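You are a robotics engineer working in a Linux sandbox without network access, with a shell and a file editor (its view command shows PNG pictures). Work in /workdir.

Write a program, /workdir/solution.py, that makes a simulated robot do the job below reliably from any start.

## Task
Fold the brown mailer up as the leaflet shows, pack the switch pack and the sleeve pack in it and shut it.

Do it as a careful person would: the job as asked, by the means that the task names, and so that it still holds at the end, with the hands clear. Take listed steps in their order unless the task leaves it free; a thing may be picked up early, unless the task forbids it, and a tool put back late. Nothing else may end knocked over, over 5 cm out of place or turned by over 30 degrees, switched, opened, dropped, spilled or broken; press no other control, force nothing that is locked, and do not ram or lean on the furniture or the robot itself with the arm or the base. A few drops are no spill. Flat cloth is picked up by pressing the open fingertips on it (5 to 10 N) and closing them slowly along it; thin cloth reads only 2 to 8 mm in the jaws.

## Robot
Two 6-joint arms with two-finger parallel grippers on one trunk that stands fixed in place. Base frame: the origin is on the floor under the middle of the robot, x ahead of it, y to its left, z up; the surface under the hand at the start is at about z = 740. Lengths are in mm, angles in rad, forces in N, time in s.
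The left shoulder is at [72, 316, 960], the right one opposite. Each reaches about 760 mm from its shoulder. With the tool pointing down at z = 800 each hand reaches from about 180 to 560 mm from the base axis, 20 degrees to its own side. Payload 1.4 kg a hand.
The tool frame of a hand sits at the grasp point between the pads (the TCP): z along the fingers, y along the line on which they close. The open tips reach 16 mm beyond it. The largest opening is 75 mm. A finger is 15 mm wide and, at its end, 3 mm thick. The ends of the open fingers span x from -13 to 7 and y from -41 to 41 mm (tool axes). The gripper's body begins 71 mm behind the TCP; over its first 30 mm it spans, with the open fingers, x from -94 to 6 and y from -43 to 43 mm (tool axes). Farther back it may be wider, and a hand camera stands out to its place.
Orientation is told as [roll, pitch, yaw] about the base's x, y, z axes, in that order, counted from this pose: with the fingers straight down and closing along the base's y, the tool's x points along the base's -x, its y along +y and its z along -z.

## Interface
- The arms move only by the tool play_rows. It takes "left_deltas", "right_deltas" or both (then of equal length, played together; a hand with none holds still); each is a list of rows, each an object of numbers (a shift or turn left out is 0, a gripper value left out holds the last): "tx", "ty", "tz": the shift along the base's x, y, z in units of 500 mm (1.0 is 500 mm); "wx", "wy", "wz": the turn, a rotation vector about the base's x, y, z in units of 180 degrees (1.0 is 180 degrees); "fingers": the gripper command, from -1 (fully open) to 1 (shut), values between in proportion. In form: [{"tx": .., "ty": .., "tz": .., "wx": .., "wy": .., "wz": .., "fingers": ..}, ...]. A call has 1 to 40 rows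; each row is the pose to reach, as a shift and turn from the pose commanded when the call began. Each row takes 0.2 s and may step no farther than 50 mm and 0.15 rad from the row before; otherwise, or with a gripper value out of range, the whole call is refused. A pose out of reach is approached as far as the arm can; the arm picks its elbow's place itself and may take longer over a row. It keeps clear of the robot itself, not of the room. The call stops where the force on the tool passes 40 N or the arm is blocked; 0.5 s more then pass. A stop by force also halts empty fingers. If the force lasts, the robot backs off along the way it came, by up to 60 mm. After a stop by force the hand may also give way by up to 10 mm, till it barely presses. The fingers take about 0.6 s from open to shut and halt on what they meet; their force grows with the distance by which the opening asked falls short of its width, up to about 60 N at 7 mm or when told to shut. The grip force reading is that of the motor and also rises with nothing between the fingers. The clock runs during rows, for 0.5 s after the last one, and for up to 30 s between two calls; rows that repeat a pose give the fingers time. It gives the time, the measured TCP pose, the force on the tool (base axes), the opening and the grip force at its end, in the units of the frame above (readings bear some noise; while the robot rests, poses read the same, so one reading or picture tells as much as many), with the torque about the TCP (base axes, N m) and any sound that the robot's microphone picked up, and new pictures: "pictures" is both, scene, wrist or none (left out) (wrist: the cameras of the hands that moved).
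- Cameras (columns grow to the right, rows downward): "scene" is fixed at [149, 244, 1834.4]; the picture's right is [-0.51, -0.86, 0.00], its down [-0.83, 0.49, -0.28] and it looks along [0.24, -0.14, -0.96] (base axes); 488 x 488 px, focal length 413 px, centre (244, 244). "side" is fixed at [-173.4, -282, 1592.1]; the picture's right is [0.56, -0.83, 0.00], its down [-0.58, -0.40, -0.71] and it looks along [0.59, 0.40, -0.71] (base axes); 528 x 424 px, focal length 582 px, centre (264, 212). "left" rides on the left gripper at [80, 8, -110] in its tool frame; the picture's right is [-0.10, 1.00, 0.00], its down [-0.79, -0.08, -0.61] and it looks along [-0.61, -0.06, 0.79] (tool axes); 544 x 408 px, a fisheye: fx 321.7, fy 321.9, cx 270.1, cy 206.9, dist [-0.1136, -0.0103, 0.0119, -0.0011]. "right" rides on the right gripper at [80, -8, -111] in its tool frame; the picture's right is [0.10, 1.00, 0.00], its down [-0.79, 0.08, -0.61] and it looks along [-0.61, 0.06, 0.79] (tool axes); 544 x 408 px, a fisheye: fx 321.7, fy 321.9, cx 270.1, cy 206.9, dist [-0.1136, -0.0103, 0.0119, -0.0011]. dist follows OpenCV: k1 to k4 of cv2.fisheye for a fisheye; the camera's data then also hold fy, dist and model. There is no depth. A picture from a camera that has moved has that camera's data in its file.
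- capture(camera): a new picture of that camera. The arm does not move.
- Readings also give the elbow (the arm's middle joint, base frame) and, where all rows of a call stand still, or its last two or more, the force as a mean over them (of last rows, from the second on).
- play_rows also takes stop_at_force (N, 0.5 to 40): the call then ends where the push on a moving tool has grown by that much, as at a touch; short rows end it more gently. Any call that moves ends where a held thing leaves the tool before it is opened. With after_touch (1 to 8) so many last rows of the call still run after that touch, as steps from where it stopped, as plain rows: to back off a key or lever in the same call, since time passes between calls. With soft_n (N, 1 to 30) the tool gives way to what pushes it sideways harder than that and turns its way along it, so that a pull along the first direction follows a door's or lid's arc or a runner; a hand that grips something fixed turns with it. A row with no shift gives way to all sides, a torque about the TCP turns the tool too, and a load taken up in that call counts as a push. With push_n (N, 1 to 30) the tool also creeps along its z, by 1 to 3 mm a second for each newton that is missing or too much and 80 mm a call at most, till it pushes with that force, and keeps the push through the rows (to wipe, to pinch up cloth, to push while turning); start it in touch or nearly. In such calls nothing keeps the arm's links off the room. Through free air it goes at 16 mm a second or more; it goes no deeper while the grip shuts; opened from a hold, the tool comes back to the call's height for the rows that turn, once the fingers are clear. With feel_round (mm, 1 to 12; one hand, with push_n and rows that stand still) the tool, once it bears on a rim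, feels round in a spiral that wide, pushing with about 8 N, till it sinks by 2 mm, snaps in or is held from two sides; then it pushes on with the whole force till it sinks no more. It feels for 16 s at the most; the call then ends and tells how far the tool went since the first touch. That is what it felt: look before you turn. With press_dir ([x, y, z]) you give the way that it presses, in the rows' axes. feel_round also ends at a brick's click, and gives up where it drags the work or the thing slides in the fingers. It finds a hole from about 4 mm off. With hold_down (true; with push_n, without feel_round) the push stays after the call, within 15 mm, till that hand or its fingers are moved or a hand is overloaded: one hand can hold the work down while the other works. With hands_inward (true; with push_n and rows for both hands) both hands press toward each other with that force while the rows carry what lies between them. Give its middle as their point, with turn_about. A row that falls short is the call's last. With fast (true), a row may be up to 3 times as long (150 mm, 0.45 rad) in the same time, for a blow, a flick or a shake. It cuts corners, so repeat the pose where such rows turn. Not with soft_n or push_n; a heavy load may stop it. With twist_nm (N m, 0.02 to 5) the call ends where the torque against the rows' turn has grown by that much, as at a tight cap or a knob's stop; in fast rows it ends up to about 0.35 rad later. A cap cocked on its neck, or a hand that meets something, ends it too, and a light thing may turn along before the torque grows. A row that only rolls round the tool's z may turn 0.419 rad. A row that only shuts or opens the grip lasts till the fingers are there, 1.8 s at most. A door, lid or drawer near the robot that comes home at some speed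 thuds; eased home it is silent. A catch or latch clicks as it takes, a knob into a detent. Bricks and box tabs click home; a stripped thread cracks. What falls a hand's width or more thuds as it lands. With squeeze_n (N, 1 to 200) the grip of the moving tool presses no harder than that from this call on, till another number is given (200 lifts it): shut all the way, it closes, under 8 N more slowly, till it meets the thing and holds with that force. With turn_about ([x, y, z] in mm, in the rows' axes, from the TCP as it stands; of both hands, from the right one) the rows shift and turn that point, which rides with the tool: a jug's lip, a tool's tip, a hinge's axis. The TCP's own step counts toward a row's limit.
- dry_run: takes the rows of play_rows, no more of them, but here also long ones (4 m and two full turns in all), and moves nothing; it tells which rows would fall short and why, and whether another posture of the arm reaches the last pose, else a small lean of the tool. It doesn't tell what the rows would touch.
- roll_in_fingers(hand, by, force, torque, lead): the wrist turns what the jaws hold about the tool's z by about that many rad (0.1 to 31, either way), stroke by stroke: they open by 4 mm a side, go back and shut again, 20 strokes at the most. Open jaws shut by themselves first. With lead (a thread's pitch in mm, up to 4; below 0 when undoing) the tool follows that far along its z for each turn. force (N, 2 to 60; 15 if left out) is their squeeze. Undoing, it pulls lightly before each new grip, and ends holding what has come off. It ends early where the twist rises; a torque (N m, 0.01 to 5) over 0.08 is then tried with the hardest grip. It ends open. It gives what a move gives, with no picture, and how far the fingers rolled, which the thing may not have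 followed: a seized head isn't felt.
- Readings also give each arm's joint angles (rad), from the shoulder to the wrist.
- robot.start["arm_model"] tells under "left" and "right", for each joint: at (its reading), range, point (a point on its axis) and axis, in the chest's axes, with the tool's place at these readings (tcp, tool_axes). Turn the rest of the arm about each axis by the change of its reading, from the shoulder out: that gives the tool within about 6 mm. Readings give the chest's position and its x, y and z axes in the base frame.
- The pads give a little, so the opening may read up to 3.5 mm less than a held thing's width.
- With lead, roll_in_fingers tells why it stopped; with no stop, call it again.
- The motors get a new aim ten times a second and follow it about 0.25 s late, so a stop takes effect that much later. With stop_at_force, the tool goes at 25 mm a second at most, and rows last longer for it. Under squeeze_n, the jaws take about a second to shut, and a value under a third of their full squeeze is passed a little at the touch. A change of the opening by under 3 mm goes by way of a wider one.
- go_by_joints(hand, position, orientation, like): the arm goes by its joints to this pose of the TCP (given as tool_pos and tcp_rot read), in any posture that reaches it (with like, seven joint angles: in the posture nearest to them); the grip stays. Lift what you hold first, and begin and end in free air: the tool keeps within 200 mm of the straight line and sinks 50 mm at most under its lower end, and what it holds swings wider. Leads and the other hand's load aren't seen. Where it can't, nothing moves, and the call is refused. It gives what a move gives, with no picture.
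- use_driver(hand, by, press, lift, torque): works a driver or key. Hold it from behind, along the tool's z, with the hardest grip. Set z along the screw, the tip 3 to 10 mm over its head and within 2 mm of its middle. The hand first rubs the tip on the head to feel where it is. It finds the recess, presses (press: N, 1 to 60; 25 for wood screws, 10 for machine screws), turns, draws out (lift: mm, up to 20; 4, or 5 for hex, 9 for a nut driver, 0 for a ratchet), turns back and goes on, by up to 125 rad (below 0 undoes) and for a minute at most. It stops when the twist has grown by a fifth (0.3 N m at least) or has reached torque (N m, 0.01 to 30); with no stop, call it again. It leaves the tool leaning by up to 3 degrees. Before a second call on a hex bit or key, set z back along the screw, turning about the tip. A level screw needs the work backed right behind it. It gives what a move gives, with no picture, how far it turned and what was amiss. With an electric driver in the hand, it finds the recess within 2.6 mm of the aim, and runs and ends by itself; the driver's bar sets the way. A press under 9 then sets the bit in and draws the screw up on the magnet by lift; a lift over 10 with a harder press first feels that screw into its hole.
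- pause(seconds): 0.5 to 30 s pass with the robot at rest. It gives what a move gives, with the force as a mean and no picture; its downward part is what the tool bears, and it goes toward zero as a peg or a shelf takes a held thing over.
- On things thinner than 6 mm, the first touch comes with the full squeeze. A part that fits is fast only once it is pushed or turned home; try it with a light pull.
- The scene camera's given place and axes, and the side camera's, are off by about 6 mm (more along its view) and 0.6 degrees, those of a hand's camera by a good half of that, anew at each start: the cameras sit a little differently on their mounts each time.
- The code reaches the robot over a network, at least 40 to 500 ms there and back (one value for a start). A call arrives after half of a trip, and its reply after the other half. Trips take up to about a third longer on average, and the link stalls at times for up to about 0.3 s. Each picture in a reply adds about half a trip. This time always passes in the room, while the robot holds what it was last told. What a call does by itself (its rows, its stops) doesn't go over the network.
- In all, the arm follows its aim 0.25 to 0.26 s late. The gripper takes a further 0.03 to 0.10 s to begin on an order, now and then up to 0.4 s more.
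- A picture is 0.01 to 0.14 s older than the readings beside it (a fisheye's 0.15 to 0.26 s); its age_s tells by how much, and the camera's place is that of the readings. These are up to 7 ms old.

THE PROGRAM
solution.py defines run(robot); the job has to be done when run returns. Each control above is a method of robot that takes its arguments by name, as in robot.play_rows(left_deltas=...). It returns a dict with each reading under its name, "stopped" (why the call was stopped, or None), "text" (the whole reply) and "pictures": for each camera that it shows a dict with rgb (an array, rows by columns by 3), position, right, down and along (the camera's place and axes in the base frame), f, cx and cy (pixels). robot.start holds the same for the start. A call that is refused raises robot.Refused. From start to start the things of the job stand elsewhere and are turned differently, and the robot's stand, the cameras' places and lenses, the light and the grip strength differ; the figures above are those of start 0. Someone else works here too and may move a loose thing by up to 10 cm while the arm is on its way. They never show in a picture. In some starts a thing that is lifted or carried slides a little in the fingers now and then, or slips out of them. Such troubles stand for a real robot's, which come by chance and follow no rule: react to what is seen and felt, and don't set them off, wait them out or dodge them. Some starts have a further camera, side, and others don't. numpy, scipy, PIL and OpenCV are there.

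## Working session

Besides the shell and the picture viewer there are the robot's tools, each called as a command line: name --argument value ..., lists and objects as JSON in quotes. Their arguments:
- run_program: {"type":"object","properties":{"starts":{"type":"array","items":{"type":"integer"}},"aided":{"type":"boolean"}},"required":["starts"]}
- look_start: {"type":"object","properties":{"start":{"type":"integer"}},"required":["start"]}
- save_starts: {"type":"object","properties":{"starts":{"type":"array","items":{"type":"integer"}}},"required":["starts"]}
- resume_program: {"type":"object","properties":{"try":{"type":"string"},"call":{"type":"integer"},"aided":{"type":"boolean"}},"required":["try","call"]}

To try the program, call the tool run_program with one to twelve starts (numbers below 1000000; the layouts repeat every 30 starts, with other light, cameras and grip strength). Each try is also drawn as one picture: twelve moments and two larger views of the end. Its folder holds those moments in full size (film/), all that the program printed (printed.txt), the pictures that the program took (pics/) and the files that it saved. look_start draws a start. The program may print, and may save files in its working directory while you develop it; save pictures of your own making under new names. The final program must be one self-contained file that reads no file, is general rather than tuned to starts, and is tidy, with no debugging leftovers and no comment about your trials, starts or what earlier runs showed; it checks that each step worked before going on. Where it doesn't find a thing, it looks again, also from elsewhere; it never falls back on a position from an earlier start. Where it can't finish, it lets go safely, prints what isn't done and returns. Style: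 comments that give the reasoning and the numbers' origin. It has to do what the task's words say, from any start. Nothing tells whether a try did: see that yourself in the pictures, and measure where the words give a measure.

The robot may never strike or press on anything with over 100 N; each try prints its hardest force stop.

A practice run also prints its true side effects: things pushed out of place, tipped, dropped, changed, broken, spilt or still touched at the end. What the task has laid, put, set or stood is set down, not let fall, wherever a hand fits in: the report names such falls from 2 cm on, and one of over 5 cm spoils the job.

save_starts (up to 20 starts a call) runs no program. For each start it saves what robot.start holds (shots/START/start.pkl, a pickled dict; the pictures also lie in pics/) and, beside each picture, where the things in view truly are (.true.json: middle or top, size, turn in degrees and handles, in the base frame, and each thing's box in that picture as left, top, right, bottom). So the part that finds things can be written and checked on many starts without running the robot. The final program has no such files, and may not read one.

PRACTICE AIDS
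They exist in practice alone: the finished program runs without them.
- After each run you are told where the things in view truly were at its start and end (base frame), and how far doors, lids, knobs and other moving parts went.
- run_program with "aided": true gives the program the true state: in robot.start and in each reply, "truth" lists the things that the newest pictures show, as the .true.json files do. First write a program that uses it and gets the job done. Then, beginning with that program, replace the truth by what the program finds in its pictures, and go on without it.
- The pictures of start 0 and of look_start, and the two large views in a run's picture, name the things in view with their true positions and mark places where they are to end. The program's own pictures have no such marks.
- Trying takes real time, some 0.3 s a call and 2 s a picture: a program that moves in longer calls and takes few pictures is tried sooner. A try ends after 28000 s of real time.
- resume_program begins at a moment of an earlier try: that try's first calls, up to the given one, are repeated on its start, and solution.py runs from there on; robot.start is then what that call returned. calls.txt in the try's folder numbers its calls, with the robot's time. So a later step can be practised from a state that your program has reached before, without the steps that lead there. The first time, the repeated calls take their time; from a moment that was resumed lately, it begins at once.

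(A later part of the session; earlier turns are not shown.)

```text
truly, parts that move: brown mailer right front ear turns from 90 (shut) to 0 (open) degrees: -0 at the start, -27.9 to 155.5 on the way, 89.5 at the end; brown mailer front wall turns from 90 (shut) to 0 (open) degrees: 0 at the start, 0 to 147.7 on the way, 89.1 at the end; brown mailer right outer wall turns from 90 (shut) to 0 (open) degrees: -0 at the start, -7.1 to 90 on the way, 89.6 at the end; brown mailer right wall top turns from 90 (shut) to 0 (open) degrees: 0 at the start, -1 to 98.4 on the way, 84.6 at the end; brown mailer right inner wall turns from 90 (shut) to 0 (open) degrees: 0 at the start, -1.6 to 106.8 on the way, 94.7 at the end; brown mailer right back ear turns from 90 (shut) to 0 (open) degrees: 0 at the start, -27.8 to 148.7 on the way, 89.5 at the end; brown mailer left front ear turns from 90 (shut) to 0 (open) degrees: -0 at the start, -24.4 to 155.7 on the way, 89.5 at the end; brown mailer back wall turns from 90 (shut) to 0 (open) degrees: -0 at the start, -0.1 to 147.9 on the way, 91.2 at the end
The mailer is folded, packed and shut.

start 112: the program ran to its end; ended at 1208 s after 514 calls; force stops 0; side effects: none; picture: runs/100_start112/film.png
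truly, at the start (base frame, mm): brown mailer middle [402.0, 77.0, 741.0], turned -117.0 degrees; switch pack middle [409.0, -253.0, 749.0], turned -41.0 degrees; brown mailer inside top [405.0, 75.0, 743.0], turned -117.0 degrees; sleeve pack middle [382.0, 360.0, 748.0], turned 119.0 degrees; brown mailer right inner wall middle [315.0, -93.0, 741.0], turned to 0.0 degrees (shut 90.0, open 0.0); brown mailer right wall top middle [330.0, -64.0, 741.0], turned to 0.0 degrees (shut 90.0, open 0.0); brown mailer right outer wall middle [345.0, -33.0, 741.0], turned to -0.0 degrees (shut 90.0, open 0.0); brown mailer right back ear middle [426.0, -64.0, 741.0], turned to 0.0 degrees (shut 90.0, open 0.0); brown mailer right front ear middle [273.0, 14.0, 741.0], turned to -0.0 degrees (shut 90.0, open 0.0); brown mailer left front ear middle [378.0, 218.0, 741.0], turned to -0.0 degrees (shut 90.0, open 0.0); brown mailer front wall middle [324.0, 116.0, 741.0], turned to 0.0 degrees (shut 90.0, open 0.0); brown mailer right lid wing middle [508.0, -95.0, 741.0], turned to 0.0 degrees (shut 90.0, open 0.0); brown mailer left outer wall middle [458.0, 187.0, 741.0], turned to -0.0 degrees (shut 90.0, open 0.0); brown mailer left wall top middle [473.0, 217.0, 741.0], turned to 0.0 degrees (shut 90.0, open 0.0); brown mailer back wall middle [479.0, 37.0, 741.0], turned to -0.0 degrees (shut 90.0, open 0.0); brown mailer left inner wall middle [489.0, 247.0, 741.0], turned to 0.0 degrees (shut 90.0, open 0.0)
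truly, at the end (base frame, mm): brown mailer middle [404.0, 7.0, 741.0], turned -90.0 degrees; scrap tray middle [455.0, -540.0, 754.0], turned -90.0 degrees; rusty switch middle [360.0, -650.0, 744.0], turned -85.0 degrees; brown mailer left wall top middle [404.0, 97.0, 803.0], turned to 90.0 degrees (shut 90.0, open 0.0); brown mailer right wall top middle [404.0, -83.0, 803.0], turned to 87.2 degrees (shut 90.0, open 0.0); brown mailer left outer wall middle [404.0, 101.0, 772.0], turned to 89.5 degrees (shut 90.0, open 0.0); switch lead middle [505.0, -637.0, 742.0]; brown mailer left inner wall middle [404.0, 94.0, 773.0], turned to 89.4 degrees (shut 90.0, open 0.0); brown mailer right outer wall middle [404.0, -86.0, 772.0], turned to 89.5 degrees (shut 90.0, open 0.0); brown mailer right inner wall middle [404.0, -79.0, 773.0], turned to 92.1 degrees (shut 90.0, open 0.0); bright switch middle [500.0, -675.0, 744.0], turned -96.0 degrees; brown mailer front wall middle [347.0, 7.0, 772.0], turned to 89.1 degrees (shut 90.0, open 0.0); brown mailer tuck flap middle [350.0, 7.0, 771.0], turned to 88.1 degrees (shut 90.0, open 0.0); brown mailer lid middle [405.0, 7.0, 800.0], turned to 91.4 degrees (shut 90.0, open 0.0)
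truly, parts that move: brown mailer right inner wall turns from 90 (shut) to 0 (open) degrees: 0 at the start, -0.5 to 111 on the way, 92.1 at the end; brown mailer right wall top turns from 90 (shut) to 0 (open) degrees: 0 at the start, -1 to 98 on the way, 87.2 at the end; brown mailer right outer wall turns from 90 (shut) to 0 (open) degrees: -0 at the start, -8.5 to 90.4 on the way, 89.5 at the end; brown mailer right back ear turns from 90 (shut) to 0 (open) degrees: 0 at the start, -24.6 to 142.2 on the way, 89.5 at the end; brown mailer right front ear turns from 90 (shut) to 0 (open) degrees: -0 at the start, -29.6 to 155.6 on the way, 89.5 at the end; brown mailer left front ear turns from 90 (shut) to 0 (open) degrees: -0 at the start, -24.8 to 163.2 on the way, 89.5 at the end; brown mailer front wall turns from 90 (shut) to 0 (open) degrees: 0 at the start, -0.1 to 148.2 on the way, 89.1 at the end; brown mailer right lid wing turns from 90 (shut) to 0 (open) degrees: 0 at the start, 0 to 156.1 on the way, 93.1 at the end
The mailer is folded, packed and shut.

start 113: the program ran to its end; ended at 1143 s after 489 calls; force stops 0; side effects: none; picture: runs/100_start113/film.png
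truly, at the start (base frame, mm): brown mailer middle [432.0, 86.0, 741.0], turned -97.0 degrees; switch pack middle [485.0, -244.0, 749.0], turned -151.0 degrees; brown mailer inside top [436.0, 85.0, 743.0], turned -97.0 degrees; sleeve pack middle [484.0, 394.0, 748.0], turned 137.0 degrees; brown mailer right front ear middle [333.0, -18.0, 741.0], turned to -0.0 degrees (shut 90.0, open 0.0); brown mailer right wall top middle [413.0, -71.0, 741.0], turned to 0.0 degrees (shut 90.0, open 0.0); brown mailer right inner wall middle [409.0, -104.0, 741.0], turned to 0.0 degrees (shut 90.0, open 0.0); brown mailer right outer wall middle [417.0, -37.0, 741.0], turned to -0.0 degrees (shut 90.0, open 0.0); brown mailer front wall middle [346.0, 96.0, 741.0], turned to 0.0 degrees (shut 90.0, open 0.0); brown mailer right back ear middle [503.0, -39.0, 741.0], turned to 0.0 degrees (shut 90.0, open 0.0); brown mailer left front ear middle [361.0, 210.0, 741.0], turned to -0.0 degrees (shut 90.0, open 0.0); brown mailer left outer wall middle [447.0, 209.0, 741.0], turned to -0.0 degrees (shut 90.0, open 0.0); brown mailer left wall top middle [451.0, 243.0, 741.0], turned to 0.0 degrees (shut 90.0, open 0.0); brown mailer left inner wall middle [455.0, 276.0, 741.0], turned to 0.0 degrees (shut 90.0, open 0.0); brown mailer back wall middle [519.0, 75.0, 741.0], turned to -0.0 degrees (shut 90.0, open 0.0); brown mailer right lid wing middle [591.0, -39.0, 741.0], turned to 0.0 degrees (shut 90.0, open 0.0)
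truly, at the end (base frame, mm): brown mailer middle [411.0, -5.0, 741.0], turned -91.0 degrees; scrap tray middle [505.0, -540.0, 754.0], turned -90.0 degrees; rusty switch middle [410.0, -650.0, 744.0], turned -85.0 degrees; brown mailer left wall top middle [413.0, 85.0, 803.0], turned to 87.2 degrees (shut 90.0, open 0.0); brown mailer right wall top middle [408.0, -95.0, 803.0], turned to 85.8 degrees (shut 90.0, open 0.0); brown mailer left outer wall middle [413.0, 88.0, 772.0], turned to 89.5 degrees (shut 90.0, open 0.0); brown mailer right outer wall middle [408.0, -99.0, 772.0], turned to 89.6 degrees (shut 90.0, open 0.0); brown mailer left inner wall middle [413.0, 81.0, 773.0], turned to 92.1 degrees (shut 90.0, open 0.0); brown mailer right inner wall middle [408.0, -91.0, 773.0], turned to 93.5 degrees (shut 90.0, open 0.0); switch lead middle [555.0, -637.0, 742.0]; brown mailer front wall middle [354.0, -4.0, 772.0], turned to 89.1 degrees (shut 90.0, open 0.0); brown mailer tuck flap middle [357.0, -4.0, 771.0], turned to 88.2 degrees (shut 90.0, open 0.0); brown mailer lid middle [411.0, -5.0, 800.0], turned to 91.4 degrees (shut 90.0, open 0.0)
truly, parts that move: brown mailer right front ear turns from 90 (shut) to 0 (open) degrees: -0 at the start, -27.9 to 154 on the way, 89.5 at the end; brown mailer right wall top turns from 90 (shut) to 0 (open) degrees: 0 at the start, -0.9 to 98.4 on the way, 85.8 at the end; brown mailer right inner wall turns from 90 (shut) to 0 (open) degrees: 0 at the start, -1.5 to 110.8 on the way, 93.5 at the end; brown mailer right outer wall turns from 90 (shut) to 0 (open) degrees: -0 at the start, -7.4 to 90.3 on the way, 89.6 at the end; brown mailer front wall turns from 90 (shut) to 0 (open) degrees: 0 at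 the start, -0.1 to 147.9 on the way, 89.1 at the end; brown mailer right back ear turns from 90 (shut) to 0 (open) degrees: 0 at the start, -26.2 to 143.9 on the way, 89.4 at the end; brown mailer left front ear turns from 90 (shut) to 0 (open) degrees: -0 at the start, -24.2 to 154.9 on the way, 89.5 at the end; brown mailer left outer wall turns from 90 (shut) to 0 (open) degrees: -0 at the start, -0.6 to 90.4 on the way, 89.5 at the end
The mailer is folded, packed and shut.

start 114: the program ran to its end; ended at 1411 s after 556 calls; force stops 0; side effects: none; picture: runs/100_start114/film.png
truly, at the start (base frame, mm): brown mailer middle [462.0, -12.0, 742.0], turned -2.0 degrees; switch pack middle [407.0, -201.0, 749.0], turned 161.0 degrees; brown mailer inside top [462.0, -8.0, 743.0], turned -2.0 degrees; sleeve pack middle [545.0, 431.0, 748.0], turned 41.0 degrees; brown mailer left front ear middle [344.0, -93.0, 742.0], turned to -0.0 degrees (shut 90.0, open 0.0); brown mailer left outer wall middle [338.0, -7.0, 742.0], turned to -0.0 degrees (shut 90.0, open 0.0); brown mailer left wall top middle [304.0, -6.0, 742.0], turned to -0.0 degrees (shut 90.0, open 0.0); brown mailer left inner wall middle [271.0, -5.0, 742.0], turned to -0.0 degrees (shut 90.0, open 0.0); brown mailer front wall middle [459.0, -98.0, 742.0], turned to -0.0 degrees (shut 90.0, open 0.0); brown mailer left back ear middle [351.0, 78.0, 742.0], turned to -0.0 degrees (shut 90.0, open 0.0); brown mailer back wall middle [465.0, 75.0, 742.0], turned to -0.1 degrees (shut 90.0, open 0.0); brown mailer left lid wing middle [364.0, 165.0, 742.0], turned to -0.0 degrees (shut 90.0, open 0.0); brown mailer right front ear middle [574.0, -102.0, 742.0],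 turned to -0.0 degrees (shut 90.0, open 0.0); brown mailer right outer wall middle [586.0, -17.0, 742.0], turned to -0.0 degrees (shut 90.0, open 0.0); brown mailer lid middle [469.0, 161.0, 742.0], turned to 0.0 degrees (shut 90.0, open 0.0); brown mailer right back ear middle [580.0, 69.0, 742.0], turned to -0.0 degrees (shut 90.0, open 0.0)
truly, at the end (base frame, mm): brown mailer middle [422.0, 4.0, 741.0], turned -94.0 degrees; rusty switch middle [410.0, -600.0, 744.0], turned -85.0 degrees; scrap tray middle [505.0, -490.0, 754.0], turned -90.0 degrees; brown mailer left wall top middle [428.0, 94.0, 803.0], turned to 85.0 degrees (shut 90.0, open 0.0); brown mailer right wall top middle [416.0, -86.0, 803.0], turned to 89.4 degrees (shut 90.0, open 0.0); switch lead middle [555.0, -587.0, 742.0]; brown mailer left outer wall middle [428.0, 98.0, 772.0], turned to 89.6 degrees (shut 90.0, open 0.0); brown mailer left inner wall middle [428.0, 91.0, 773.0], turned to 94.3 degrees (shut 90.0, open 0.0); brown mailer right outer wall middle [416.0, -89.0, 772.0], turned to 89.5 degrees (shut 90.0, open 0.0); brown mailer left lid wing middle [428.0, 85.0, 778.0], turned to 93.4 degrees (shut 90.0, open 0.0); brown mailer right inner wall middle [416.0, -82.0, 773.0], turned to 89.9 degrees (shut 90.0, open 0.0); bright switch middle [550.0, -625.0, 744.0], turned -96.0 degrees; brown mailer right lid wing middle [417.0, -76.0, 778.0], turned to 92.6 degrees (shut 90.0, open 0.0); brown mailer front wall middle [365.0, 8.0, 772.0], turned to 89.1 degrees (shut 90.0, open 0.0); brown mailer tuck flap middle [368.0, 8.0, 771.0], turned to 88.4 degrees (shut 90.0, open 0.0); brown mailer lid middle [422.0, 4.0, 800.0], turned to 91.2 degrees (shut 90.0, open 0.0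)
truly, parts that move: brown mailer left front ear turns from 90 (shut) to 0 (open) degrees: -0 at the start, -24.7 to 155.7 on the way, 89.5 at the end; brown mailer left outer wall turns from 90 (shut) to 0 (open) degrees: -0 at the start, -0.2 to 90.4 on the way, 89.6 at the end; brown mailer left wall top turns from 90 (shut) to 0 (open) degrees: -0 at the start, -0.8 to 98 on the way, 85 at the end; brown mailer left inner wall turns from 90 (shut) to 0 (open) degrees: -0 at the start, -1 to 111.7 on the way, 94.3 at the end; brown mailer front wall turns from 90 (shut) to 0 (open) degrees: -0 at the start, -0.1 to 148 on the way, 89.1 at the end; brown mailer left back ear turns from 90 (shut) to 0 (open) degrees: -0 at the start, -22.1 to 144.7 on the way, 89.5 at the end; brown mailer back wall turns from 90 (shut) to 0 (open) degrees: -0.1 at the start, -0.1 to 146.8 on the way, 91.2 at the end; brown mailer left lid wing turns from 90 (shut) to 0 (open) degrees: -0 at the start, -33.2 to 156.5 on the way, 93.4 at the end
The mailer is folded, packed and shut.

start 115: the program ran to its end; ended at 1189 s after 481 calls; force stops 0; side effects: none; picture: runs/100_start115/film.png
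truly, at the start (base frame, mm): brown mailer middle [421.0, 47.0, 741.0], turned -69.0 degrees; switch pack middle [523.0, -206.0, 749.0], turned -146.0 degrees; brown mailer inside top [425.0, 48.0, 743.0], turned -69.0 degrees; sleeve pack middle [354.0, 451.0, 748.0], turned 163.0 degrees; scrap tray middle [455.0, -490.0, 754.0], turned -90.0 degrees; brown mailer left front ear middle [299.0, 122.0, 741.0], turned to -0.0 degrees (shut 90.0, open 0.0); brown mailer left inner wall middle [351.0, 225.0, 741.0], turned to 0.0 degrees (shut 90.0, open 0.0); brown mailer left wall top middle [363.0, 194.0, 741.0], turned to 0.0 degrees (shut 90.0, open 0.0); rusty switch middle [360.0, -600.0, 744.0], turned -85.0 degrees; brown mailer left outer wall middle [376.0, 162.0, 741.0], turned to -0.0 degrees (shut 90.0, open 0.0); brown mailer front wall middle [340.0, 15.0, 741.0], turned to 0.0 degrees (shut 90.0, open 0.0); brown mailer left back ear middle [459.0, 185.0, 741.0], turned to 0.0 degrees (shut 90.0, open 0.0); switch lead middle [505.0, -587.0, 742.0]; bright switch middle [500.0, -625.0, 744.0], turned -96.0 degrees; brown mailer back wall middle [502.0, 78.0, 741.0], turned to -0.0 degrees (shut 90.0, open 0.0); brown mailer left lid wing middle [544.0, 207.0, 741.0], turned to 0.0 degrees (shut 90.0, open 0.0)
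truly, at the end (base frame, mm): brown mailer middle [425.0, 8.0, 741.0], turned -94.0 degrees; scrap tray middle [455.0, -490.0, 754.0], turned -90.0 degrees; rusty switch middle [360.0, -600.0, 744.0], turned -85.0 degrees; switch lead middle [505.0, -587.0, 742.0]; bright switch middle [500.0, -625.0, 744.0], turned -96.0 degrees; brown mailer left wall top middle [431.0, 98.0, 802.0], turned to 90.5 degrees (shut 90.0, open 0.0); brown mailer right wall top middle [418.0, -82.0, 803.0], turned to 87.7 degrees (shut 90.0, open 0.0); brown mailer left outer wall middle [432.0, 102.0, 772.0], turned to 89.5 degrees (shut 90.0, open 0.0); brown mailer right outer wall middle [418.0, -85.0, 772.0], turned to 89.5 degrees (shut 90.0, open 0.0); brown mailer left inner wall middle [431.0, 94.0, 772.0], turned to 88.8 degrees (shut 90.0, open 0.0); brown mailer right inner wall middle [419.0, -78.0, 773.0], turned to 91.6 degrees (shut 90.0, open 0.0); brown mailer right lid wing middle [420.0, -73.0, 778.0], turned to 91.4 degrees (shut 90.0, open 0.0); brown mailer front wall middle [368.0, 12.0, 772.0], turned to 89.1 degrees (shut 90.0, open 0.0); brown mailer tuck flap middle [371.0, 12.0, 771.0], turned to 88.1 degrees (shut 90.0, open 0.0); brown mailer lid middle [425.0, 8.0, 800.0], turned to 91.4 degrees (shut 90.0, open 0.0)
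truly, parts that move: brown mailer left front ear turns from 90 (shut) to 0 (open) degrees: -0 at the start, -24.6 to 157.8 on the way, 89.5 at the end; brown mailer left inner wall turns from 90 (shut) to 0 (open) degrees: 0 at the start, -0.1 to 110.5 on the way, 88.8 at the end; brown mailer left wall top turns from 90 (shut) to 0 (open) degrees: 0 at the start, -0.9 to 98 on the way, 90.5 at the end; brown mailer left outer wall turns from 90 (shut) to 0 (open) degrees: -0 at the start, -0.7 to 90.1 on the way, 89.5 at the end; brown mailer front wall turns from 90 (shut) to 0 (open) degrees: 0 at the start, 0 to 147.8 on the way, 89.1 at the end; brown mailer left back ear turns from 90 (shut) to 0 (open) degrees: 0 at the start, -21.8 to 145.9 on the way, 89.5 at the end; brown mailer back wall turns from 90 (shut) to 0 (open) degrees: -0 at the start, -0.2 to 146.8 on the way, 91 at the end; brown mailer left lid wing turns from 90 (shut) to 0 (open) degrees: 0 at the start, -33.9 to 153.2 on the way, 90.8 at the end
The mailer is folded, packed and shut.

start 116: the program ran to its end; ended at 1304 s after 480 calls; force stops 0; side effects: none; picture: runs/100_start116/film.png
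truly, at the start (base frame, mm): brown mailer middle [392.0, 27.0, 742.0], turned -76.0 degrees; switch pack middle [404.0, -317.0, 749.0], turned -107.0 degrees; brown mailer inside top [395.0, 28.0, 743.0], turned -76.0 degrees; sleeve pack middle [565.0, 377.0, 748.0], turned 3.0 degrees; brown mailer right front ear middle [336.0, -105.0, 742.0], turned to -0.0 degrees (shut 90.0, open 0.0); brown mailer right outer wall middle [421.0, -93.0, 742.0], turned to -0.0 degrees (shut 90.0, open 0.0); brown mailer right wall top middle [429.0, -126.0, 742.0], turned to -0.0 degrees (shut 90.0, open 0.0); brown mailer front wall middle [307.0, 7.0, 742.0], turned to -0.0 degrees (shut 90.0, open 0.0); brown mailer right inner wall middle [437.0, -158.0, 742.0], turned to -0.0 degrees (shut 90.0, open 0.0); brown mailer right back ear middle [502.0, -64.0, 742.0], turned to -0.0 degrees (shut 90.0, open 0.0); brown mailer back wall middle [476.0, 48.0, 742.0], turned to -0.0 degrees (shut 90.0, open 0.0); brown mailer left front ear middle [281.0, 119.0, 742.0], turned to -0.0 degrees (shut 90.0, open 0.0); brown mailer left outer wall middle [362.0, 148.0, 742.0], turned to -0.0 degrees (shut 90.0, open 0.0); brown mailer right lid wing middle [584.0, -33.0, 742.0], turned to -0.0 degrees (shut 90.0, open 0.0); brown mailer left wall top middle [354.0, 181.0, 742.0], turned to -0.0 degrees (shut 90.0, open 0.0); brown mailer left back ear middle [447.0, 159.0, 742.0], turned to -0.0 degrees (shut 90.0, open 0.0)
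truly, at the end (base frame, mm): brown mailer middle [409.0, 10.0, 741.0], turned -91.0 degrees; scrap tray middle [505.0, -590.0, 754.0], turned -90.0 degrees; brown mailer left wall top middle [411.0, 100.0, 802.0], turned to 90.6 degrees (shut 90.0, open 0.0); brown mailer right wall top middle [408.0, -80.0, 803.0], turned to 90.1 degrees (shut 90.0, open 0.0); brown mailer left outer wall middle [411.0, 103.0, 772.0], turned to 89.5 degrees (shut 90.0, open 0.0); rusty switch middle [410.0, -700.0, 744.0], turned -85.0 degrees; brown mailer left inner wall middle [410.0, 96.0, 772.0], turned to 88.7 degrees (shut 90.0, open 0.0); brown mailer right outer wall middle [408.0, -84.0, 772.0], turned to 89.5 degrees (shut 90.0, open 0.0); brown mailer right inner wall middle [408.0, -77.0, 773.0], turned to 89.2 degrees (shut 90.0, open 0.0); brown mailer right lid wing middle [409.0, -72.0, 778.0], turned to 91.6 degrees (shut 90.0, open 0.0); switch lead middle [555.0, -687.0, 742.0]; brown mailer front wall middle [352.0, 10.0, 772.0], turned to 88.8 degrees (shut 90.0, open 0.0); brown mailer tuck flap middle [356.0, 10.0, 771.0], turned to 88.2 degrees (shut 90.0, open 0.0); brown mailer lid middle [410.0, 10.0, 800.0], turned to 91.3 degrees (shut 90.0, open 0.0)
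truly, parts that move: brown mailer right front ear turns from 90 (shut) to 0 (open) degrees: -0 at the start, -27.9 to 154.5 on the way, 89.5 at the end; brown mailer right outer wall turns from 90 (shut) to 0 (open) degrees: -0 at the start, -7.1 to 90.2 on the way, 89.5 at the end; brown mailer right wall top turns from 90 (shut) to 0 (open) degrees: -0 at the start, -1 to 98.1 on the way, 90.1 at the end; brown mailer front wall turns from 90 (shut) to 0 (open) degrees: -0 at the start, -0 to 147.6 on the way, 88.8 at the end; brown mailer right inner wall turns from 90 (shut) to 0 (open) degrees: -0 at the start, -0.1 to 101.1 on the way, 89.2 at the end; brown mailer right back ear turns from 90 (shut) to 0 (open) degrees: -0 at the start, -25.9 to 141.4 on the way, 89.5 at the end; brown mailer back wall turns from 90 (shut) to 0 (open) degrees: -0 at the start, -0.1 to 146.9 on the way, 91.1 at the end; brown mailer left front ear turns from 90 (shut) to 0 (open) degrees: -0 at the start, -23.7 to 159.5 on the way, 89.5 at the end
The mailer is folded, packed and shut.

start 130: the program ran to its end; ended at 1259 s after 519 calls; force stops 0; side effects: none; picture: runs/100_start130/film.png
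truly, at the start (base frame, mm): brown mailer middle [368.0, 95.0, 742.0], turned -111.0 degrees; switch pack middle [349.0, -347.0, 749.0], turned 149.0 degrees; brown mailer inside top [372.0, 94.0, 743.0], turned -111.0 degrees; sleeve pack middle [510.0, 353.0, 748.0], turned -170.0 degrees; scrap tray middle [455.0, -590.0, 754.0], turned -90.0 degrees; brown mailer left front ear middle [330.0, 234.0, 742.0], turned to -0.0 degrees (shut 90.0, open 0.0); rusty switch middle [360.0, -700.0, 744.0], turned -85.0 degrees; brown mailer left inner wall middle [438.0, 273.0, 742.0], turned to -0.0 degrees (shut 90.0, open 0.0); brown mailer left wall top middle [426.0, 242.0, 742.0], turned to -0.0 degrees (shut 90.0, open 0.0); brown mailer left outer wall middle [413.0, 211.0, 742.0], turned to -0.0 degrees (shut 90.0, open 0.0); switch lead middle [505.0, -687.0, 742.0]; brown mailer right inner wall middle [298.0, -82.0, 742.0], turned to -0.0 degrees (shut 90.0, open 0.0); bright switch middle [500.0, -725.0, 744.0], turned -96.0 degrees; brown mailer front wall middle [287.0, 127.0, 742.0], turned to -0.0 degrees (shut 90.0, open 0.0); brown mailer right wall top middle [310.0, -52.0, 742.0], turned to -0.0 degrees (shut 90.0, open 0.0)
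truly, at the end (base frame, mm): brown mailer middle [423.0, 1.0, 741.0], turned -93.0 degrees; scrap tray middle [455.0, -590.0, 754.0], turned -90.0 degrees; rusty switch middle [360.0, -700.0, 744.0], turned -85.0 degrees; brown mailer left wall top middle [429.0, 91.0, 803.0], turned to 84.4 degrees (shut 90.0, open 0.0); brown mailer right wall top middle [418.0, -89.0, 803.0], turned to 85.8 degrees (shut 90.0, open 0.0); brown mailer right outer wall middle [418.0, -92.0, 772.0], turned to 89.6 degrees (shut 90.0, open 0.0); brown mailer left outer wall middle [429.0, 94.0, 772.0], turned to 89.6 degrees (shut 90.0, open 0.0); brown mailer left inner wall middle [429.0, 87.0, 773.0], turned to 94.9 degrees (shut 90.0, open 0.0); brown mailer right inner wall middle [418.0, -85.0, 773.0], turned to 93.5 degrees (shut 90.0, open 0.0); switch lead middle [505.0, -687.0, 742.0]; bright switch middle [500.0, -725.0, 744.0], turned -96.0 degrees; brown mailer front wall middle [367.0, 4.0, 772.0], turned to 89.1 degrees (shut 90.0, open 0.0); brown mailer tuck flap middle [370.0, 4.0, 771.0], turned to 88.3 degrees (shut 90.0, open 0.0); brown mailer lid middle [424.0, 1.0, 800.0], turned to 91.3 degrees (shut 90.0, open 0.0)
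truly, parts that move: brown mailer left front ear turns from 90 (shut) to 0 (open) degrees: -0 at the start, -25.2 to 157.7 on the way, 89.5 at the end; brown mailer left inner wall turns from 90 (shut) to 0 (open) degrees: -0 at the start, -0.6 to 111.2 on the way, 94.9 at the end; brown mailer left wall top turns from 90 (shut) to 0 (open) degrees: -0 at the start, -1 to 98 on the way, 84.4 at the end; brown mailer left outer wall turns from 90 (shut) to 0 (open) degrees: -0 at the start, -0.2 to 90.1 on the way, 89.6 at the end; brown mailer right inner wall turns from 90 (shut) to 0 (open) degrees: -0 at the start, -0.4 to 110.3 on the way, 93.5 at the end; brown mailer front wall turns from 90 (shut) to 0 (open) degrees: -0 at the start, -0.1 to 148.2 on the way, 89.1 at the end; brown mailer right wall top turns from 90 (shut) to 0 (open) degrees: -0 at the start, -1 to 91.9 on the way, 85.8 at the end; brown mailer back wall turns from 90 (shut) to 0 (open) degrees: -0 at the start, -0.2 to 147 on the way, 91.1 at the end
The mailer is folded, packed and shut.

start 131: the program ran to its end; ended at 1512 s after 542 calls; force stops 0; side effects: none; picture: runs/100_start131/film.png
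truly, at the start (base frame, mm): brown mailer middle [424.0, -9.0, 742.0], turned -51.0 degrees; switch pack middle [539.0, -273.0, 749.0], turned -59.0 degrees; brown mailer inside top [427.0, -6.0, 743.0], turned -51.0 degrees; sleeve pack middle [487.0, 331.0, 748.0], turned -177.0 degrees; brown mailer left wall top middle [325.0, 114.0, 742.0], turned to -0.0 degrees (shut 90.0, open 0.0); brown mailer left inner wall middle [304.0, 140.0, 742.0], turned to -0.0 degrees (shut 90.0, open 0.0); brown mailer left outer wall middle [346.0, 88.0, 742.0], turned to -0.0 degrees (shut 90.0, open 0.0); brown mailer front wall middle [356.0, -63.0, 742.0], turned to -0.0 degrees (shut 90.0, open 0.0); brown mailer left front ear middle [285.0, 27.0, 742.0], turned to -0.0 degrees (shut 90.0, open 0.0); brown mailer left back ear middle [419.0, 134.0, 742.0], turned to -0.0 degrees (shut 90.0, open 0.0); brown mailer right front ear middle [429.0, -152.0, 742.0], turned to -0.0 degrees (shut 90.0, open 0.0); brown mailer right outer wall middle [501.0, -106.0, 742.0], turned to -0.0 degrees (shut 90.0, open 0.0); brown mailer back wall middle [492.0, 46.0, 742.0], turned to -0.0 degrees (shut 90.0, open 0.0); brown mailer left lid wing middle [493.0, 181.0, 742.0], turned to -0.0 degrees (shut 90.0, open 0.0); brown mailer right wall top middle [523.0, -132.0, 742.0], turned to -0.0 degrees (shut 90.0, open 0.0); brown mailer right inner wall middle [543.0, -158.0, 742.0], turned to -0.0 degrees (shut 90.0, open 0.0)
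truly, at the end (base frame, mm): brown mailer middle [432.0, -7.0, 741.0], turned -95.0 degrees; scrap tray middle [455.0, -540.0, 754.0], turned -90.0 degrees; rusty switch middle [360.0, -650.0, 744.0], turned -85.0 degrees; brown mailer right wall top middle [423.0, -97.0, 803.0], turned to 83.9 degrees (shut 90.0, open 0.0); switch lead middle [505.0, -637.0, 742.0]; brown mailer right outer wall middle [423.0, -100.0, 772.0], turned to 89.6 degrees (shut 90.0, open 0.0); brown mailer right inner wall middle [424.0, -93.0, 773.0], turned to 95.4 degrees (shut 90.0, open 0.0); brown mailer left wall top middle [440.0, 82.0, 803.0], turned to 86.3 degrees (shut 90.0, open 0.0); brown mailer right lid wing middle [425.0, -89.0, 778.0], turned to 91.1 degrees (shut 90.0, open 0.0); bright switch middle [500.0, -675.0, 744.0], turned -96.0 degrees; brown mailer left outer wall middle [441.0, 86.0, 772.0], turned to 89.6 degrees (shut 90.0, open 0.0); brown mailer left inner wall middle [440.0, 79.0, 773.0], turned to 93.0 degrees (shut 90.0, open 0.0); brown mailer lid middle [432.0, -7.0, 800.0], turned to 91.4 degrees (shut 90.0, open 0.0); brown mailer front wall middle [375.0, -2.0, 772.0], turned to 89.1 degrees (shut 90.0, open 0.0); brown mailer tuck flap middle [378.0, -2.0, 771.0], turned to 88.2 degrees (shut 90.0, open 0.0)
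truly, parts that move: brown mailer left wall top turns from 90 (shut) to 0 (open) degrees: -0 at the start, -0.8 to 98 on the way, 86.3 at the end; brown mailer left inner wall turns from 90 (shut) to 0 (open) degrees: -0 at the start, -0.7 to 110.9 on the way, 93 at the end; brown mailer left outer wall turns from 90 (shut) to 0 (open) degrees: -0 at the start, -0.2 to 90 on the way, 89.6 at the end; brown mailer front wall turns from 90 (shut) to 0 (open) degrees: -0 at the start, -0 to 147.9 on the way, 89.1 at the end; brown mailer left front ear turns from 90 (shut) to 0 (open) degrees: -0 at the start, -24.4 to 159 on the way, 89.5 at the end; brown mailer left back ear turns from 90 (shut) to 0 (open) degrees: -0 at the start, -21.5 to 142.5 on the way, 89.5 at the end; brown mailer right front ear turns from 90 (shut) to 0 (open) degrees: -0 at the start, -28.5 to 155.9 on the way, 89.5 at the end; brown mailer right outer wall turns from 90 (shut) to 0 (open) degrees: -0 at the start, -7.7 to 90.3 on the way, 89.6 at the end
The mailer is folded, packed and shut.

start 132: the program ran to its end; ended at 1351 s after 534 calls; force stops 1, the hardest at 40 N; side effects: none; picture: runs/100_start132/film.png
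truly, at the start (base frame, mm): brown mailer middle [356.0, 150.0, 742.0], turned -47.0 degrees; switch pack middle [352.0, -152.0, 749.0], turned -17.0 degrees; brown mailer inside top [359.0, 153.0, 743.0], turned -47.0 degrees; sleeve pack middle [304.0, 571.0, 748.0], turned -170.0 degrees; brown mailer front wall middle [293.0, 91.0, 742.0], turned to -0.0 degrees (shut 90.0, open 0.0); brown mailer right front ear middle [373.0, 8.0, 742.0], turned to -0.0 degrees (shut 90.0, open 0.0); brown mailer left front ear middle [215.0, 175.0, 742.0], turned to -0.0 degrees (shut 90.0, open 0.0); brown mailer right outer wall middle [442.0, 60.0, 742.0], turned to -0.0 degrees (shut 90.0, open 0.0); brown mailer left inner wall middle [225.0, 289.0, 742.0], turned to -0.0 degrees (shut 90.0, open 0.0); brown mailer left wall top middle [248.0, 265.0, 742.0], turned to -0.0 degrees (shut 90.0, open 0.0); brown mailer left outer wall middle [271.0, 240.0, 742.0], turned to -0.0 degrees (shut 90.0, open 0.0); brown mailer left back ear middle [340.0, 292.0, 742.0], turned to -0.0 degrees (shut 90.0, open 0.0); brown mailer right wall top middle [465.0, 35.0, 742.0], turned to -0.0 degrees (shut 90.0, open 0.0); brown mailer right inner wall middle [488.0, 11.0, 742.0], turned to -0.0 degrees (shut 90.0, open 0.0); brown mailer back wall middle [420.0, 210.0, 742.0], turned to -0.0 degrees (shut 90.0, open 0.0); brown mailer left lid wing middle [410.0, 345.0, 742.0], turned to -0.0 degrees (shut 90.0, open 0.0)
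truly, at the end (base frame, mm): brown mailer middle [428.0, -8.0, 741.0], turned -101.0 degrees; scrap tray middle [405.0, -440.0, 754.0], turned -90.0 degrees; rusty switch middle [310.0, -550.0, 744.0], turned -85.0 degrees; switch lead middle [455.0, -537.0, 742.0]; bright switch middle [450.0, -575.0, 744.0], turned -96.0 degrees; brown mailer right wall top middle [410.0, -96.0, 803.0], turned to 84.2 degrees (shut 90.0, open 0.0); brown mailer left wall top middle [445.0, 81.0, 803.0], turned to 85.8 degrees (shut 90.0, open 0.0); brown mailer right outer wall middle [410.0, -99.0, 772.0], turned to 89.6 degrees (shut 90.0, open 0.0); brown mailer left outer wall middle [445.0, 84.0, 772.0], turned to 89.6 degrees (shut 90.0, open 0.0); brown mailer right inner wall middle [411.0, -92.0, 773.0], turned to 95.0 degrees (shut 90.0, open 0.0); brown mailer left inner wall middle [444.0, 77.0, 773.0], turned to 93.5 degrees (shut 90.0, open 0.0); switch lead middle [596.0, -577.0, 742.0]; brown mailer front wall middle [372.0, 3.0, 772.0], turned to 89.1 degrees (shut 90.0, open 0.0); brown mailer tuck flap middle [375.0, 3.0, 771.0], turned to 88.3 degrees (shut 90.0, open 0.0); brown mailer lid middle [428.0, -8.0, 800.0], turned to 91.3 degrees (shut 90.0, open 0.0)
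truly, parts that move: brown mailer front wall turns from 90 (shut) to 0 (open) degrees: -0 at the start, -0 to 147.6 on the way, 89.1 at the end; brown mailer right front ear turns from 90 (shut) to 0 (open) degrees: -0 at the start, -27.9 to 159.3 on the way, 89.5 at the end; brown mailer left front ear turns from 90 (shut) to 0 (open) degrees: -0 at the start, -24.1 to 154.7 on the way, 89.5 at the end; brown mailer right outer wall turns from 90 (shut) to 0 (open) degrees: -0 at the start, -7.3 to 90.3 on the way, 89.6 at the end; brown mailer left inner wall turns from 90 (shut) to 0 (open) degrees: -0 at the start, -0 to 111.6 on the way, 93.5 at the end; brown mailer left wall top turns from 90 (shut) to 0 (open) degrees: -0 at the start, -0.8 to 97.4 on the way, 85.8 at the end; brown mailer left outer wall turns from 90 (shut) to 0 (open) degrees: -0 at the start, -0.9 to 90 on the way, 89.6 at the end; brown mailer left back ear turns from 90 (shut) to 0 (open) degrees: -0 at the start, -22.6 to 143.9 on the way, 89.5 at the end
The mailer is folded, packed and shut.

start 133: the program ran to its end; ended at 1298 s after 500 calls; force stops 0; side effects: none; picture: runs/100_start133/film.png
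truly, at the start (base frame, mm): brown mailer middle [459.0, 46.0, 742.0], turned -137.0 degrees; switch pack middle [384.0, -263.0, 749.0], turned -144.0 degrees; brown mailer inside top [461.0, 43.0, 743.0], turned -137.0 degrees; sleeve pack middle [370.0, 447.0, 748.0], turned 133.0 degrees; brown mailer right inner wall middle [319.0, -85.0, 742.0], turned to -0.0 degrees (shut 90.0, open 0.0); brown mailer right wall top middle [343.0, -62.0, 742.0], turned to -0.0 degrees (shut 90.0, open 0.0); brown mailer right outer wall middle [368.0, -39.0, 742.0], turned to -0.0 degrees (shut 90.0, open 0.0); brown mailer right back ear middle [433.0, -95.0, 742.0], turned to -0.0 degrees (shut 90.0, open 0.0); brown mailer right front ear middle [316.0, 30.0, 742.0], turned to -0.0 degrees (shut 90.0, open 0.0); brown mailer right lid wing middle [501.0, -152.0, 742.0], turned to -0.0 degrees (shut 90.0, open 0.0); brown mailer left front ear middle [484.0, 187.0, 742.0], turned to -0.0 degrees (shut 90.0, open 0.0); brown mailer front wall middle [400.0, 109.0, 742.0], turned to -0.0 degrees (shut 90.0, open 0.0); brown mailer back wall middle [518.0, -18.0, 742.0], turned to -0.0 degrees (shut 90.0, open 0.0); brown mailer lid middle [577.0, -80.0, 742.0], turned to 0.0 degrees (shut 90.0, open 0.0); brown mailer left outer wall middle [549.0, 131.0, 742.0], turned to -0.0 degrees (shut 90.0, open 0.0); brown mailer left wall top middle [574.0, 154.0, 742.0], turned to -0.0 degrees (shut 90.0, open 0.0)
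truly, at the end (base frame, mm): brown mailer middle [420.0, 4.0, 741.0], turned -93.0 degrees; scrap tray middle [455.0, -540.0, 754.0], turned -90.0 degrees; rusty switch middle [360.0, -650.0, 744.0], turned -85.0 degrees; brown mailer right wall top middle [416.0, -87.0, 803.0], turned to 87.5 degrees (shut 90.0, open 0.0); brown mailer left wall top middle [423.0, 94.0, 803.0], turned to 89.9 degrees (shut 90.0, open 0.0); switch lead middle [505.0, -637.0, 742.0]; brown mailer right outer wall middle [415.0, -90.0, 772.0], turned to 89.5 degrees (shut 90.0, open 0.0); brown mailer left outer wall middle [424.0, 97.0, 772.0], turned to 89.5 degrees (shut 90.0, open 0.0); brown mailer right inner wall middle [416.0, -83.0, 773.0], turned to 91.8 degrees (shut 90.0, open 0.0); brown mailer left inner wall middle [423.0, 90.0, 773.0], turned to 89.5 degrees (shut 90.0, open 0.0); brown mailer right lid wing middle [417.0, -78.0, 778.0], turned to 91.9 degrees (shut 90.0, open 0.0); bright switch middle [500.0, -675.0, 744.0], turned -96.0 degrees; brown mailer front wall middle [363.0, 6.0, 772.0], turned to 89.1 degrees (shut 90.0, open 0.0); brown mailer tuck flap middle [366.0, 6.0, 771.0], turned to 88.3 degrees (shut 90.0, open 0.0)
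truly, parts that move: brown mailer right inner wall turns from 90 (shut) to 0 (open) degrees: -0 at the start, -0.1 to 111.2 on the way, 91.8 at the end; brown mailer right wall top turns from 90 (shut) to 0 (open) degrees: -0 at the start, -0.9 to 98.3 on the way, 87.5 at the end; brown mailer right outer wall turns from 90 (shut) to 0 (open) degrees: -0 at the start, -8.3 to 90.4 on the way, 89.5 at the end; brown mailer right back ear turns from 90 (shut) to 0 (open) degrees: -0 at the start, -26.7 to 145.8 on the way, 89.4 at the end; brown mailer right front ear turns from 90 (shut) to 0 (open) degrees: -0 at the start, -29 to 154.6 on the way, 89.5 at the end; brown mailer right lid wing turns from 90 (shut) to 0 (open) degrees: -0 at the start, -0 to 153.8 on the way, 91.9 at the end; brown mailer left front ear turns from 90 (shut) to 0 (open) degrees: -0 at the start, -24.8 to 158.7 on the way, 89.5 at the end; brown mailer front wall turns from 90 (shut) to 0 (open) degrees: -0 at the start, -0.1 to 148 on the way, 89.1 at the end
The mailer is folded, packed and shut.
```

```bash
cd /workdir; cat src/*.py > dev/final_b.py; cat dev/t.sh dev/r.sh; bash dev/t.sh 100 | cut -c1-220 | head -40; grep -n -i "stop" runs/100_start132/report.txt | cut -c1-250 | head
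```

```text
#!/bin/bash
# troubles of a batch
cd /workdir; for d in runs/$1*/; do grep '^!!\|MOVED\|FAIL' $d/report.txt | grep -v 'heard: click\|The mailer is folded' | sed "s|^|${d:9:-1} |; s/(the readings.*//; s/; the commanded.*//" | cut -c1-170; done
#!/bin/bash
# r.sh RUN [first step] [last step]
sed -n "/^== ${2:-0} /,/^== $(( ${3:-98} + 1 )) /p" /workdir/runs/$1*/report.txt | sed -E 's/fear/f/g; s/bear/b/g; s/outer/o/g; s/inner/i/g; s/ top([LR])/ t\1/g; s/wing([LR])/w\1/g; s/see:(fold_)?//; s/ t[0-9]+ / /; s/ +\|//' | cut -c1-200
start108 !! locate pick sleeve pack 363
start111 !!    # 359 stopped in row 10 (right hand): the held thing left the tool
start111 !! pack the switch pack: stopped in row 10 (right hand): the held thing left the tool
start111 !! locate carrier switch pack 369
start114 !! locate pick switch pack 373
start114 !! PACK SHIFT search switch pack (415,-370) (402,-294) 374
start132 !! locate carrier sleeve pack 66
start132 !!    # 80 stopped in row 3 (left hand): the held thing left the tool
start132 !! lay the sleeve pack aside: stopped in row 3 (left hand): the held thing left the tool
start132 !! locate carrier sleeve pack 87
start132 !!    # 142 stopped in row 10 (right hand): the force on the tool passed its limit at 40 N 
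start133 !! locate pick switch pack 47
15:!!    # 80 stopped in row 3 (left hand): the held thing left the tool; the commanded pose is now the measured one
16:!! lay the sleeve pack aside: stopped in row 3 (left hand): the held thing left the tool; the commanded pose is now the measured one
32:!!    # 142 stopped in row 10 (right hand): the force on the tool passed its limit at 40 N (the readings are from after the stop); the commanded pose is now the measured on
```

View /workdir/runs/100_start132/film.png

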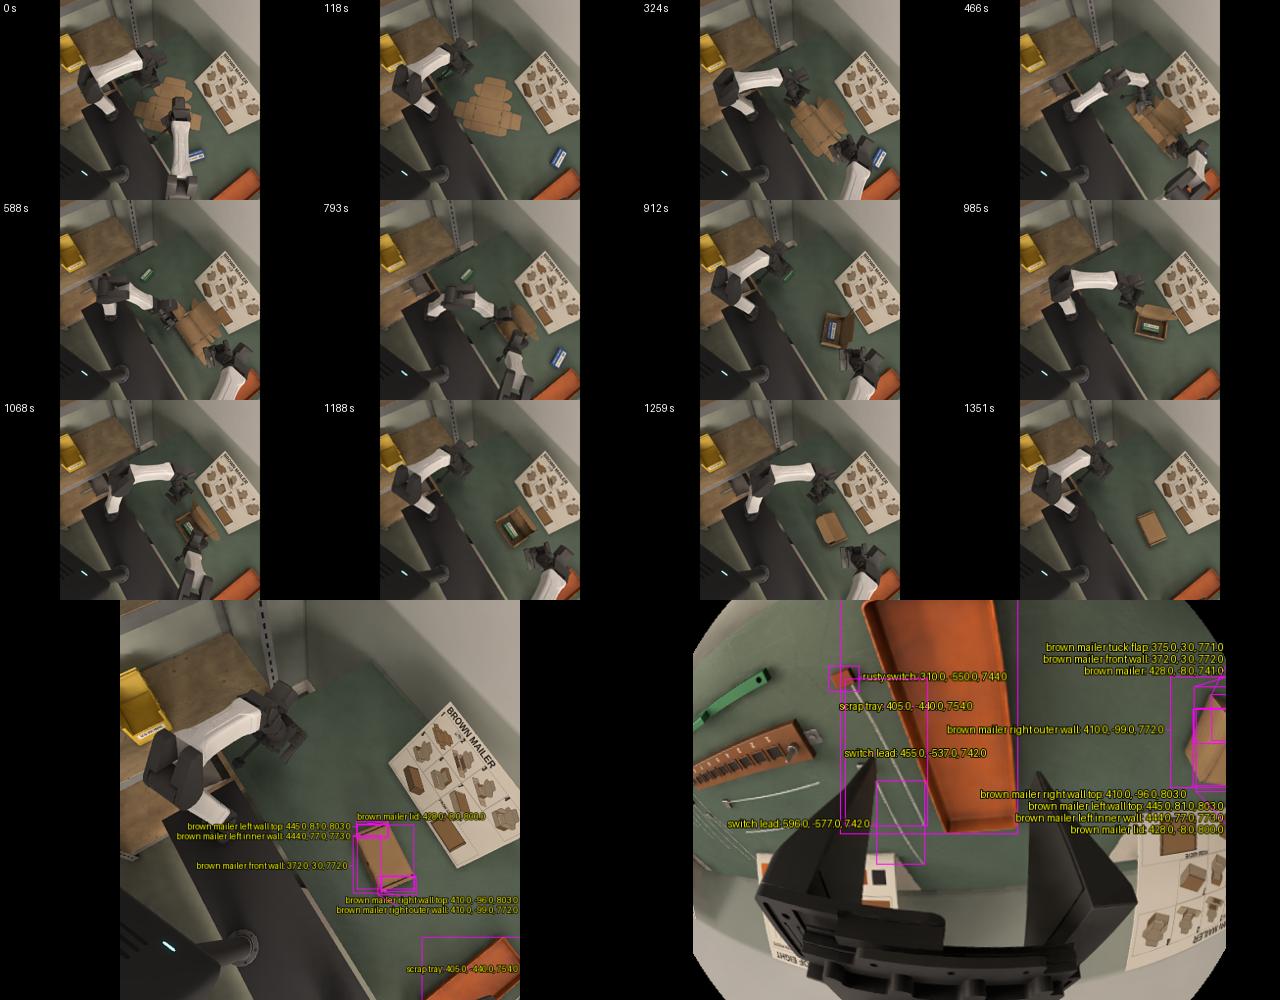

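```bash
cd /workdir; bash dev/r.sh 100_start132 5 6; sed -n '139,145p' runs/100_start132/calls.txt | cut -c1-260; ls runs/100_start132 | head -40 | tr '\n' ' '; grep -n '^!!' runs/09[2-8]*125*/report.txt 2>/dev/null | grep -i force | cut -c1-200
```

```text
== 5 fold the back wall
100 drag 0.94 331,110,20 e(-10,7,1) 
107 drag 0.98 336,49,24 e(-9,7,1) 
112 pry 0.98 336,50,24 e(-9,8,1) 
115 pry 0.96 336,50,24 e(-9,8,1) bL=3
117 pry 0.97 337,50,24 e(-8,8,1) 
120 pry 0.96 337,50,24 e(-9,8,1) bL=40
129 top L (55,105,24) m(-19,2,-5) op2.6 337,50,24 e(13,4,24) back=146 bL=-21 bR=-22 lid=-9 wL=-35
136 wall 0.95 345,55,5 e(-9,7,1) bL=5 bR=-12 wL=-21
ck 137 t323
== 6 lift the front wall
!!    # 142 stopped in row 10 (right hand): the force on the tool passed its limit at 40 N (the readings are from after the stop); the commanded pose is now the measured on
146 drag 0.89 402,27,20 e(-7,8,1) 
153 drag 0.96 444,8,17 e(-8,9,1) 
158 pry 0.97 444,8,17 e(-8,9,1) 
161 pry 0.99 443,8,17 e(-9,9,1) fR=39
173 wall 0.94 445,-4,7 e(-9,8,1) fR=17
ck 174 t410
== 7 fold the front wall
139 327.2 s play_rows
140 330.9 s play_rows
141 331.1 s capture
142 334.1 s play_rows
143 338.3 s play_rows
144 338.5 s capture
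145 339.1 s capture
calls.txt ck_s1.pkl ck_s10.pkl ck_s11.pkl ck_s12.pkl ck_s13.pkl ck_s14.pkl ck_s15.pkl ck_s16.pkl ck_s17.pkl ck_s18.pkl ck_s19.pkl ck_s2.pkl ck_s20.pkl ck_s21.pkl ck_s3.pkl ck_s4.pkl ck_s5.pkl ck_s6.pkl ck_s7.pkl ck_s8.pkl ck_s9.pkl film film.png joints.txt pics printed.txt report.txt shots.pkl solution.py 
```

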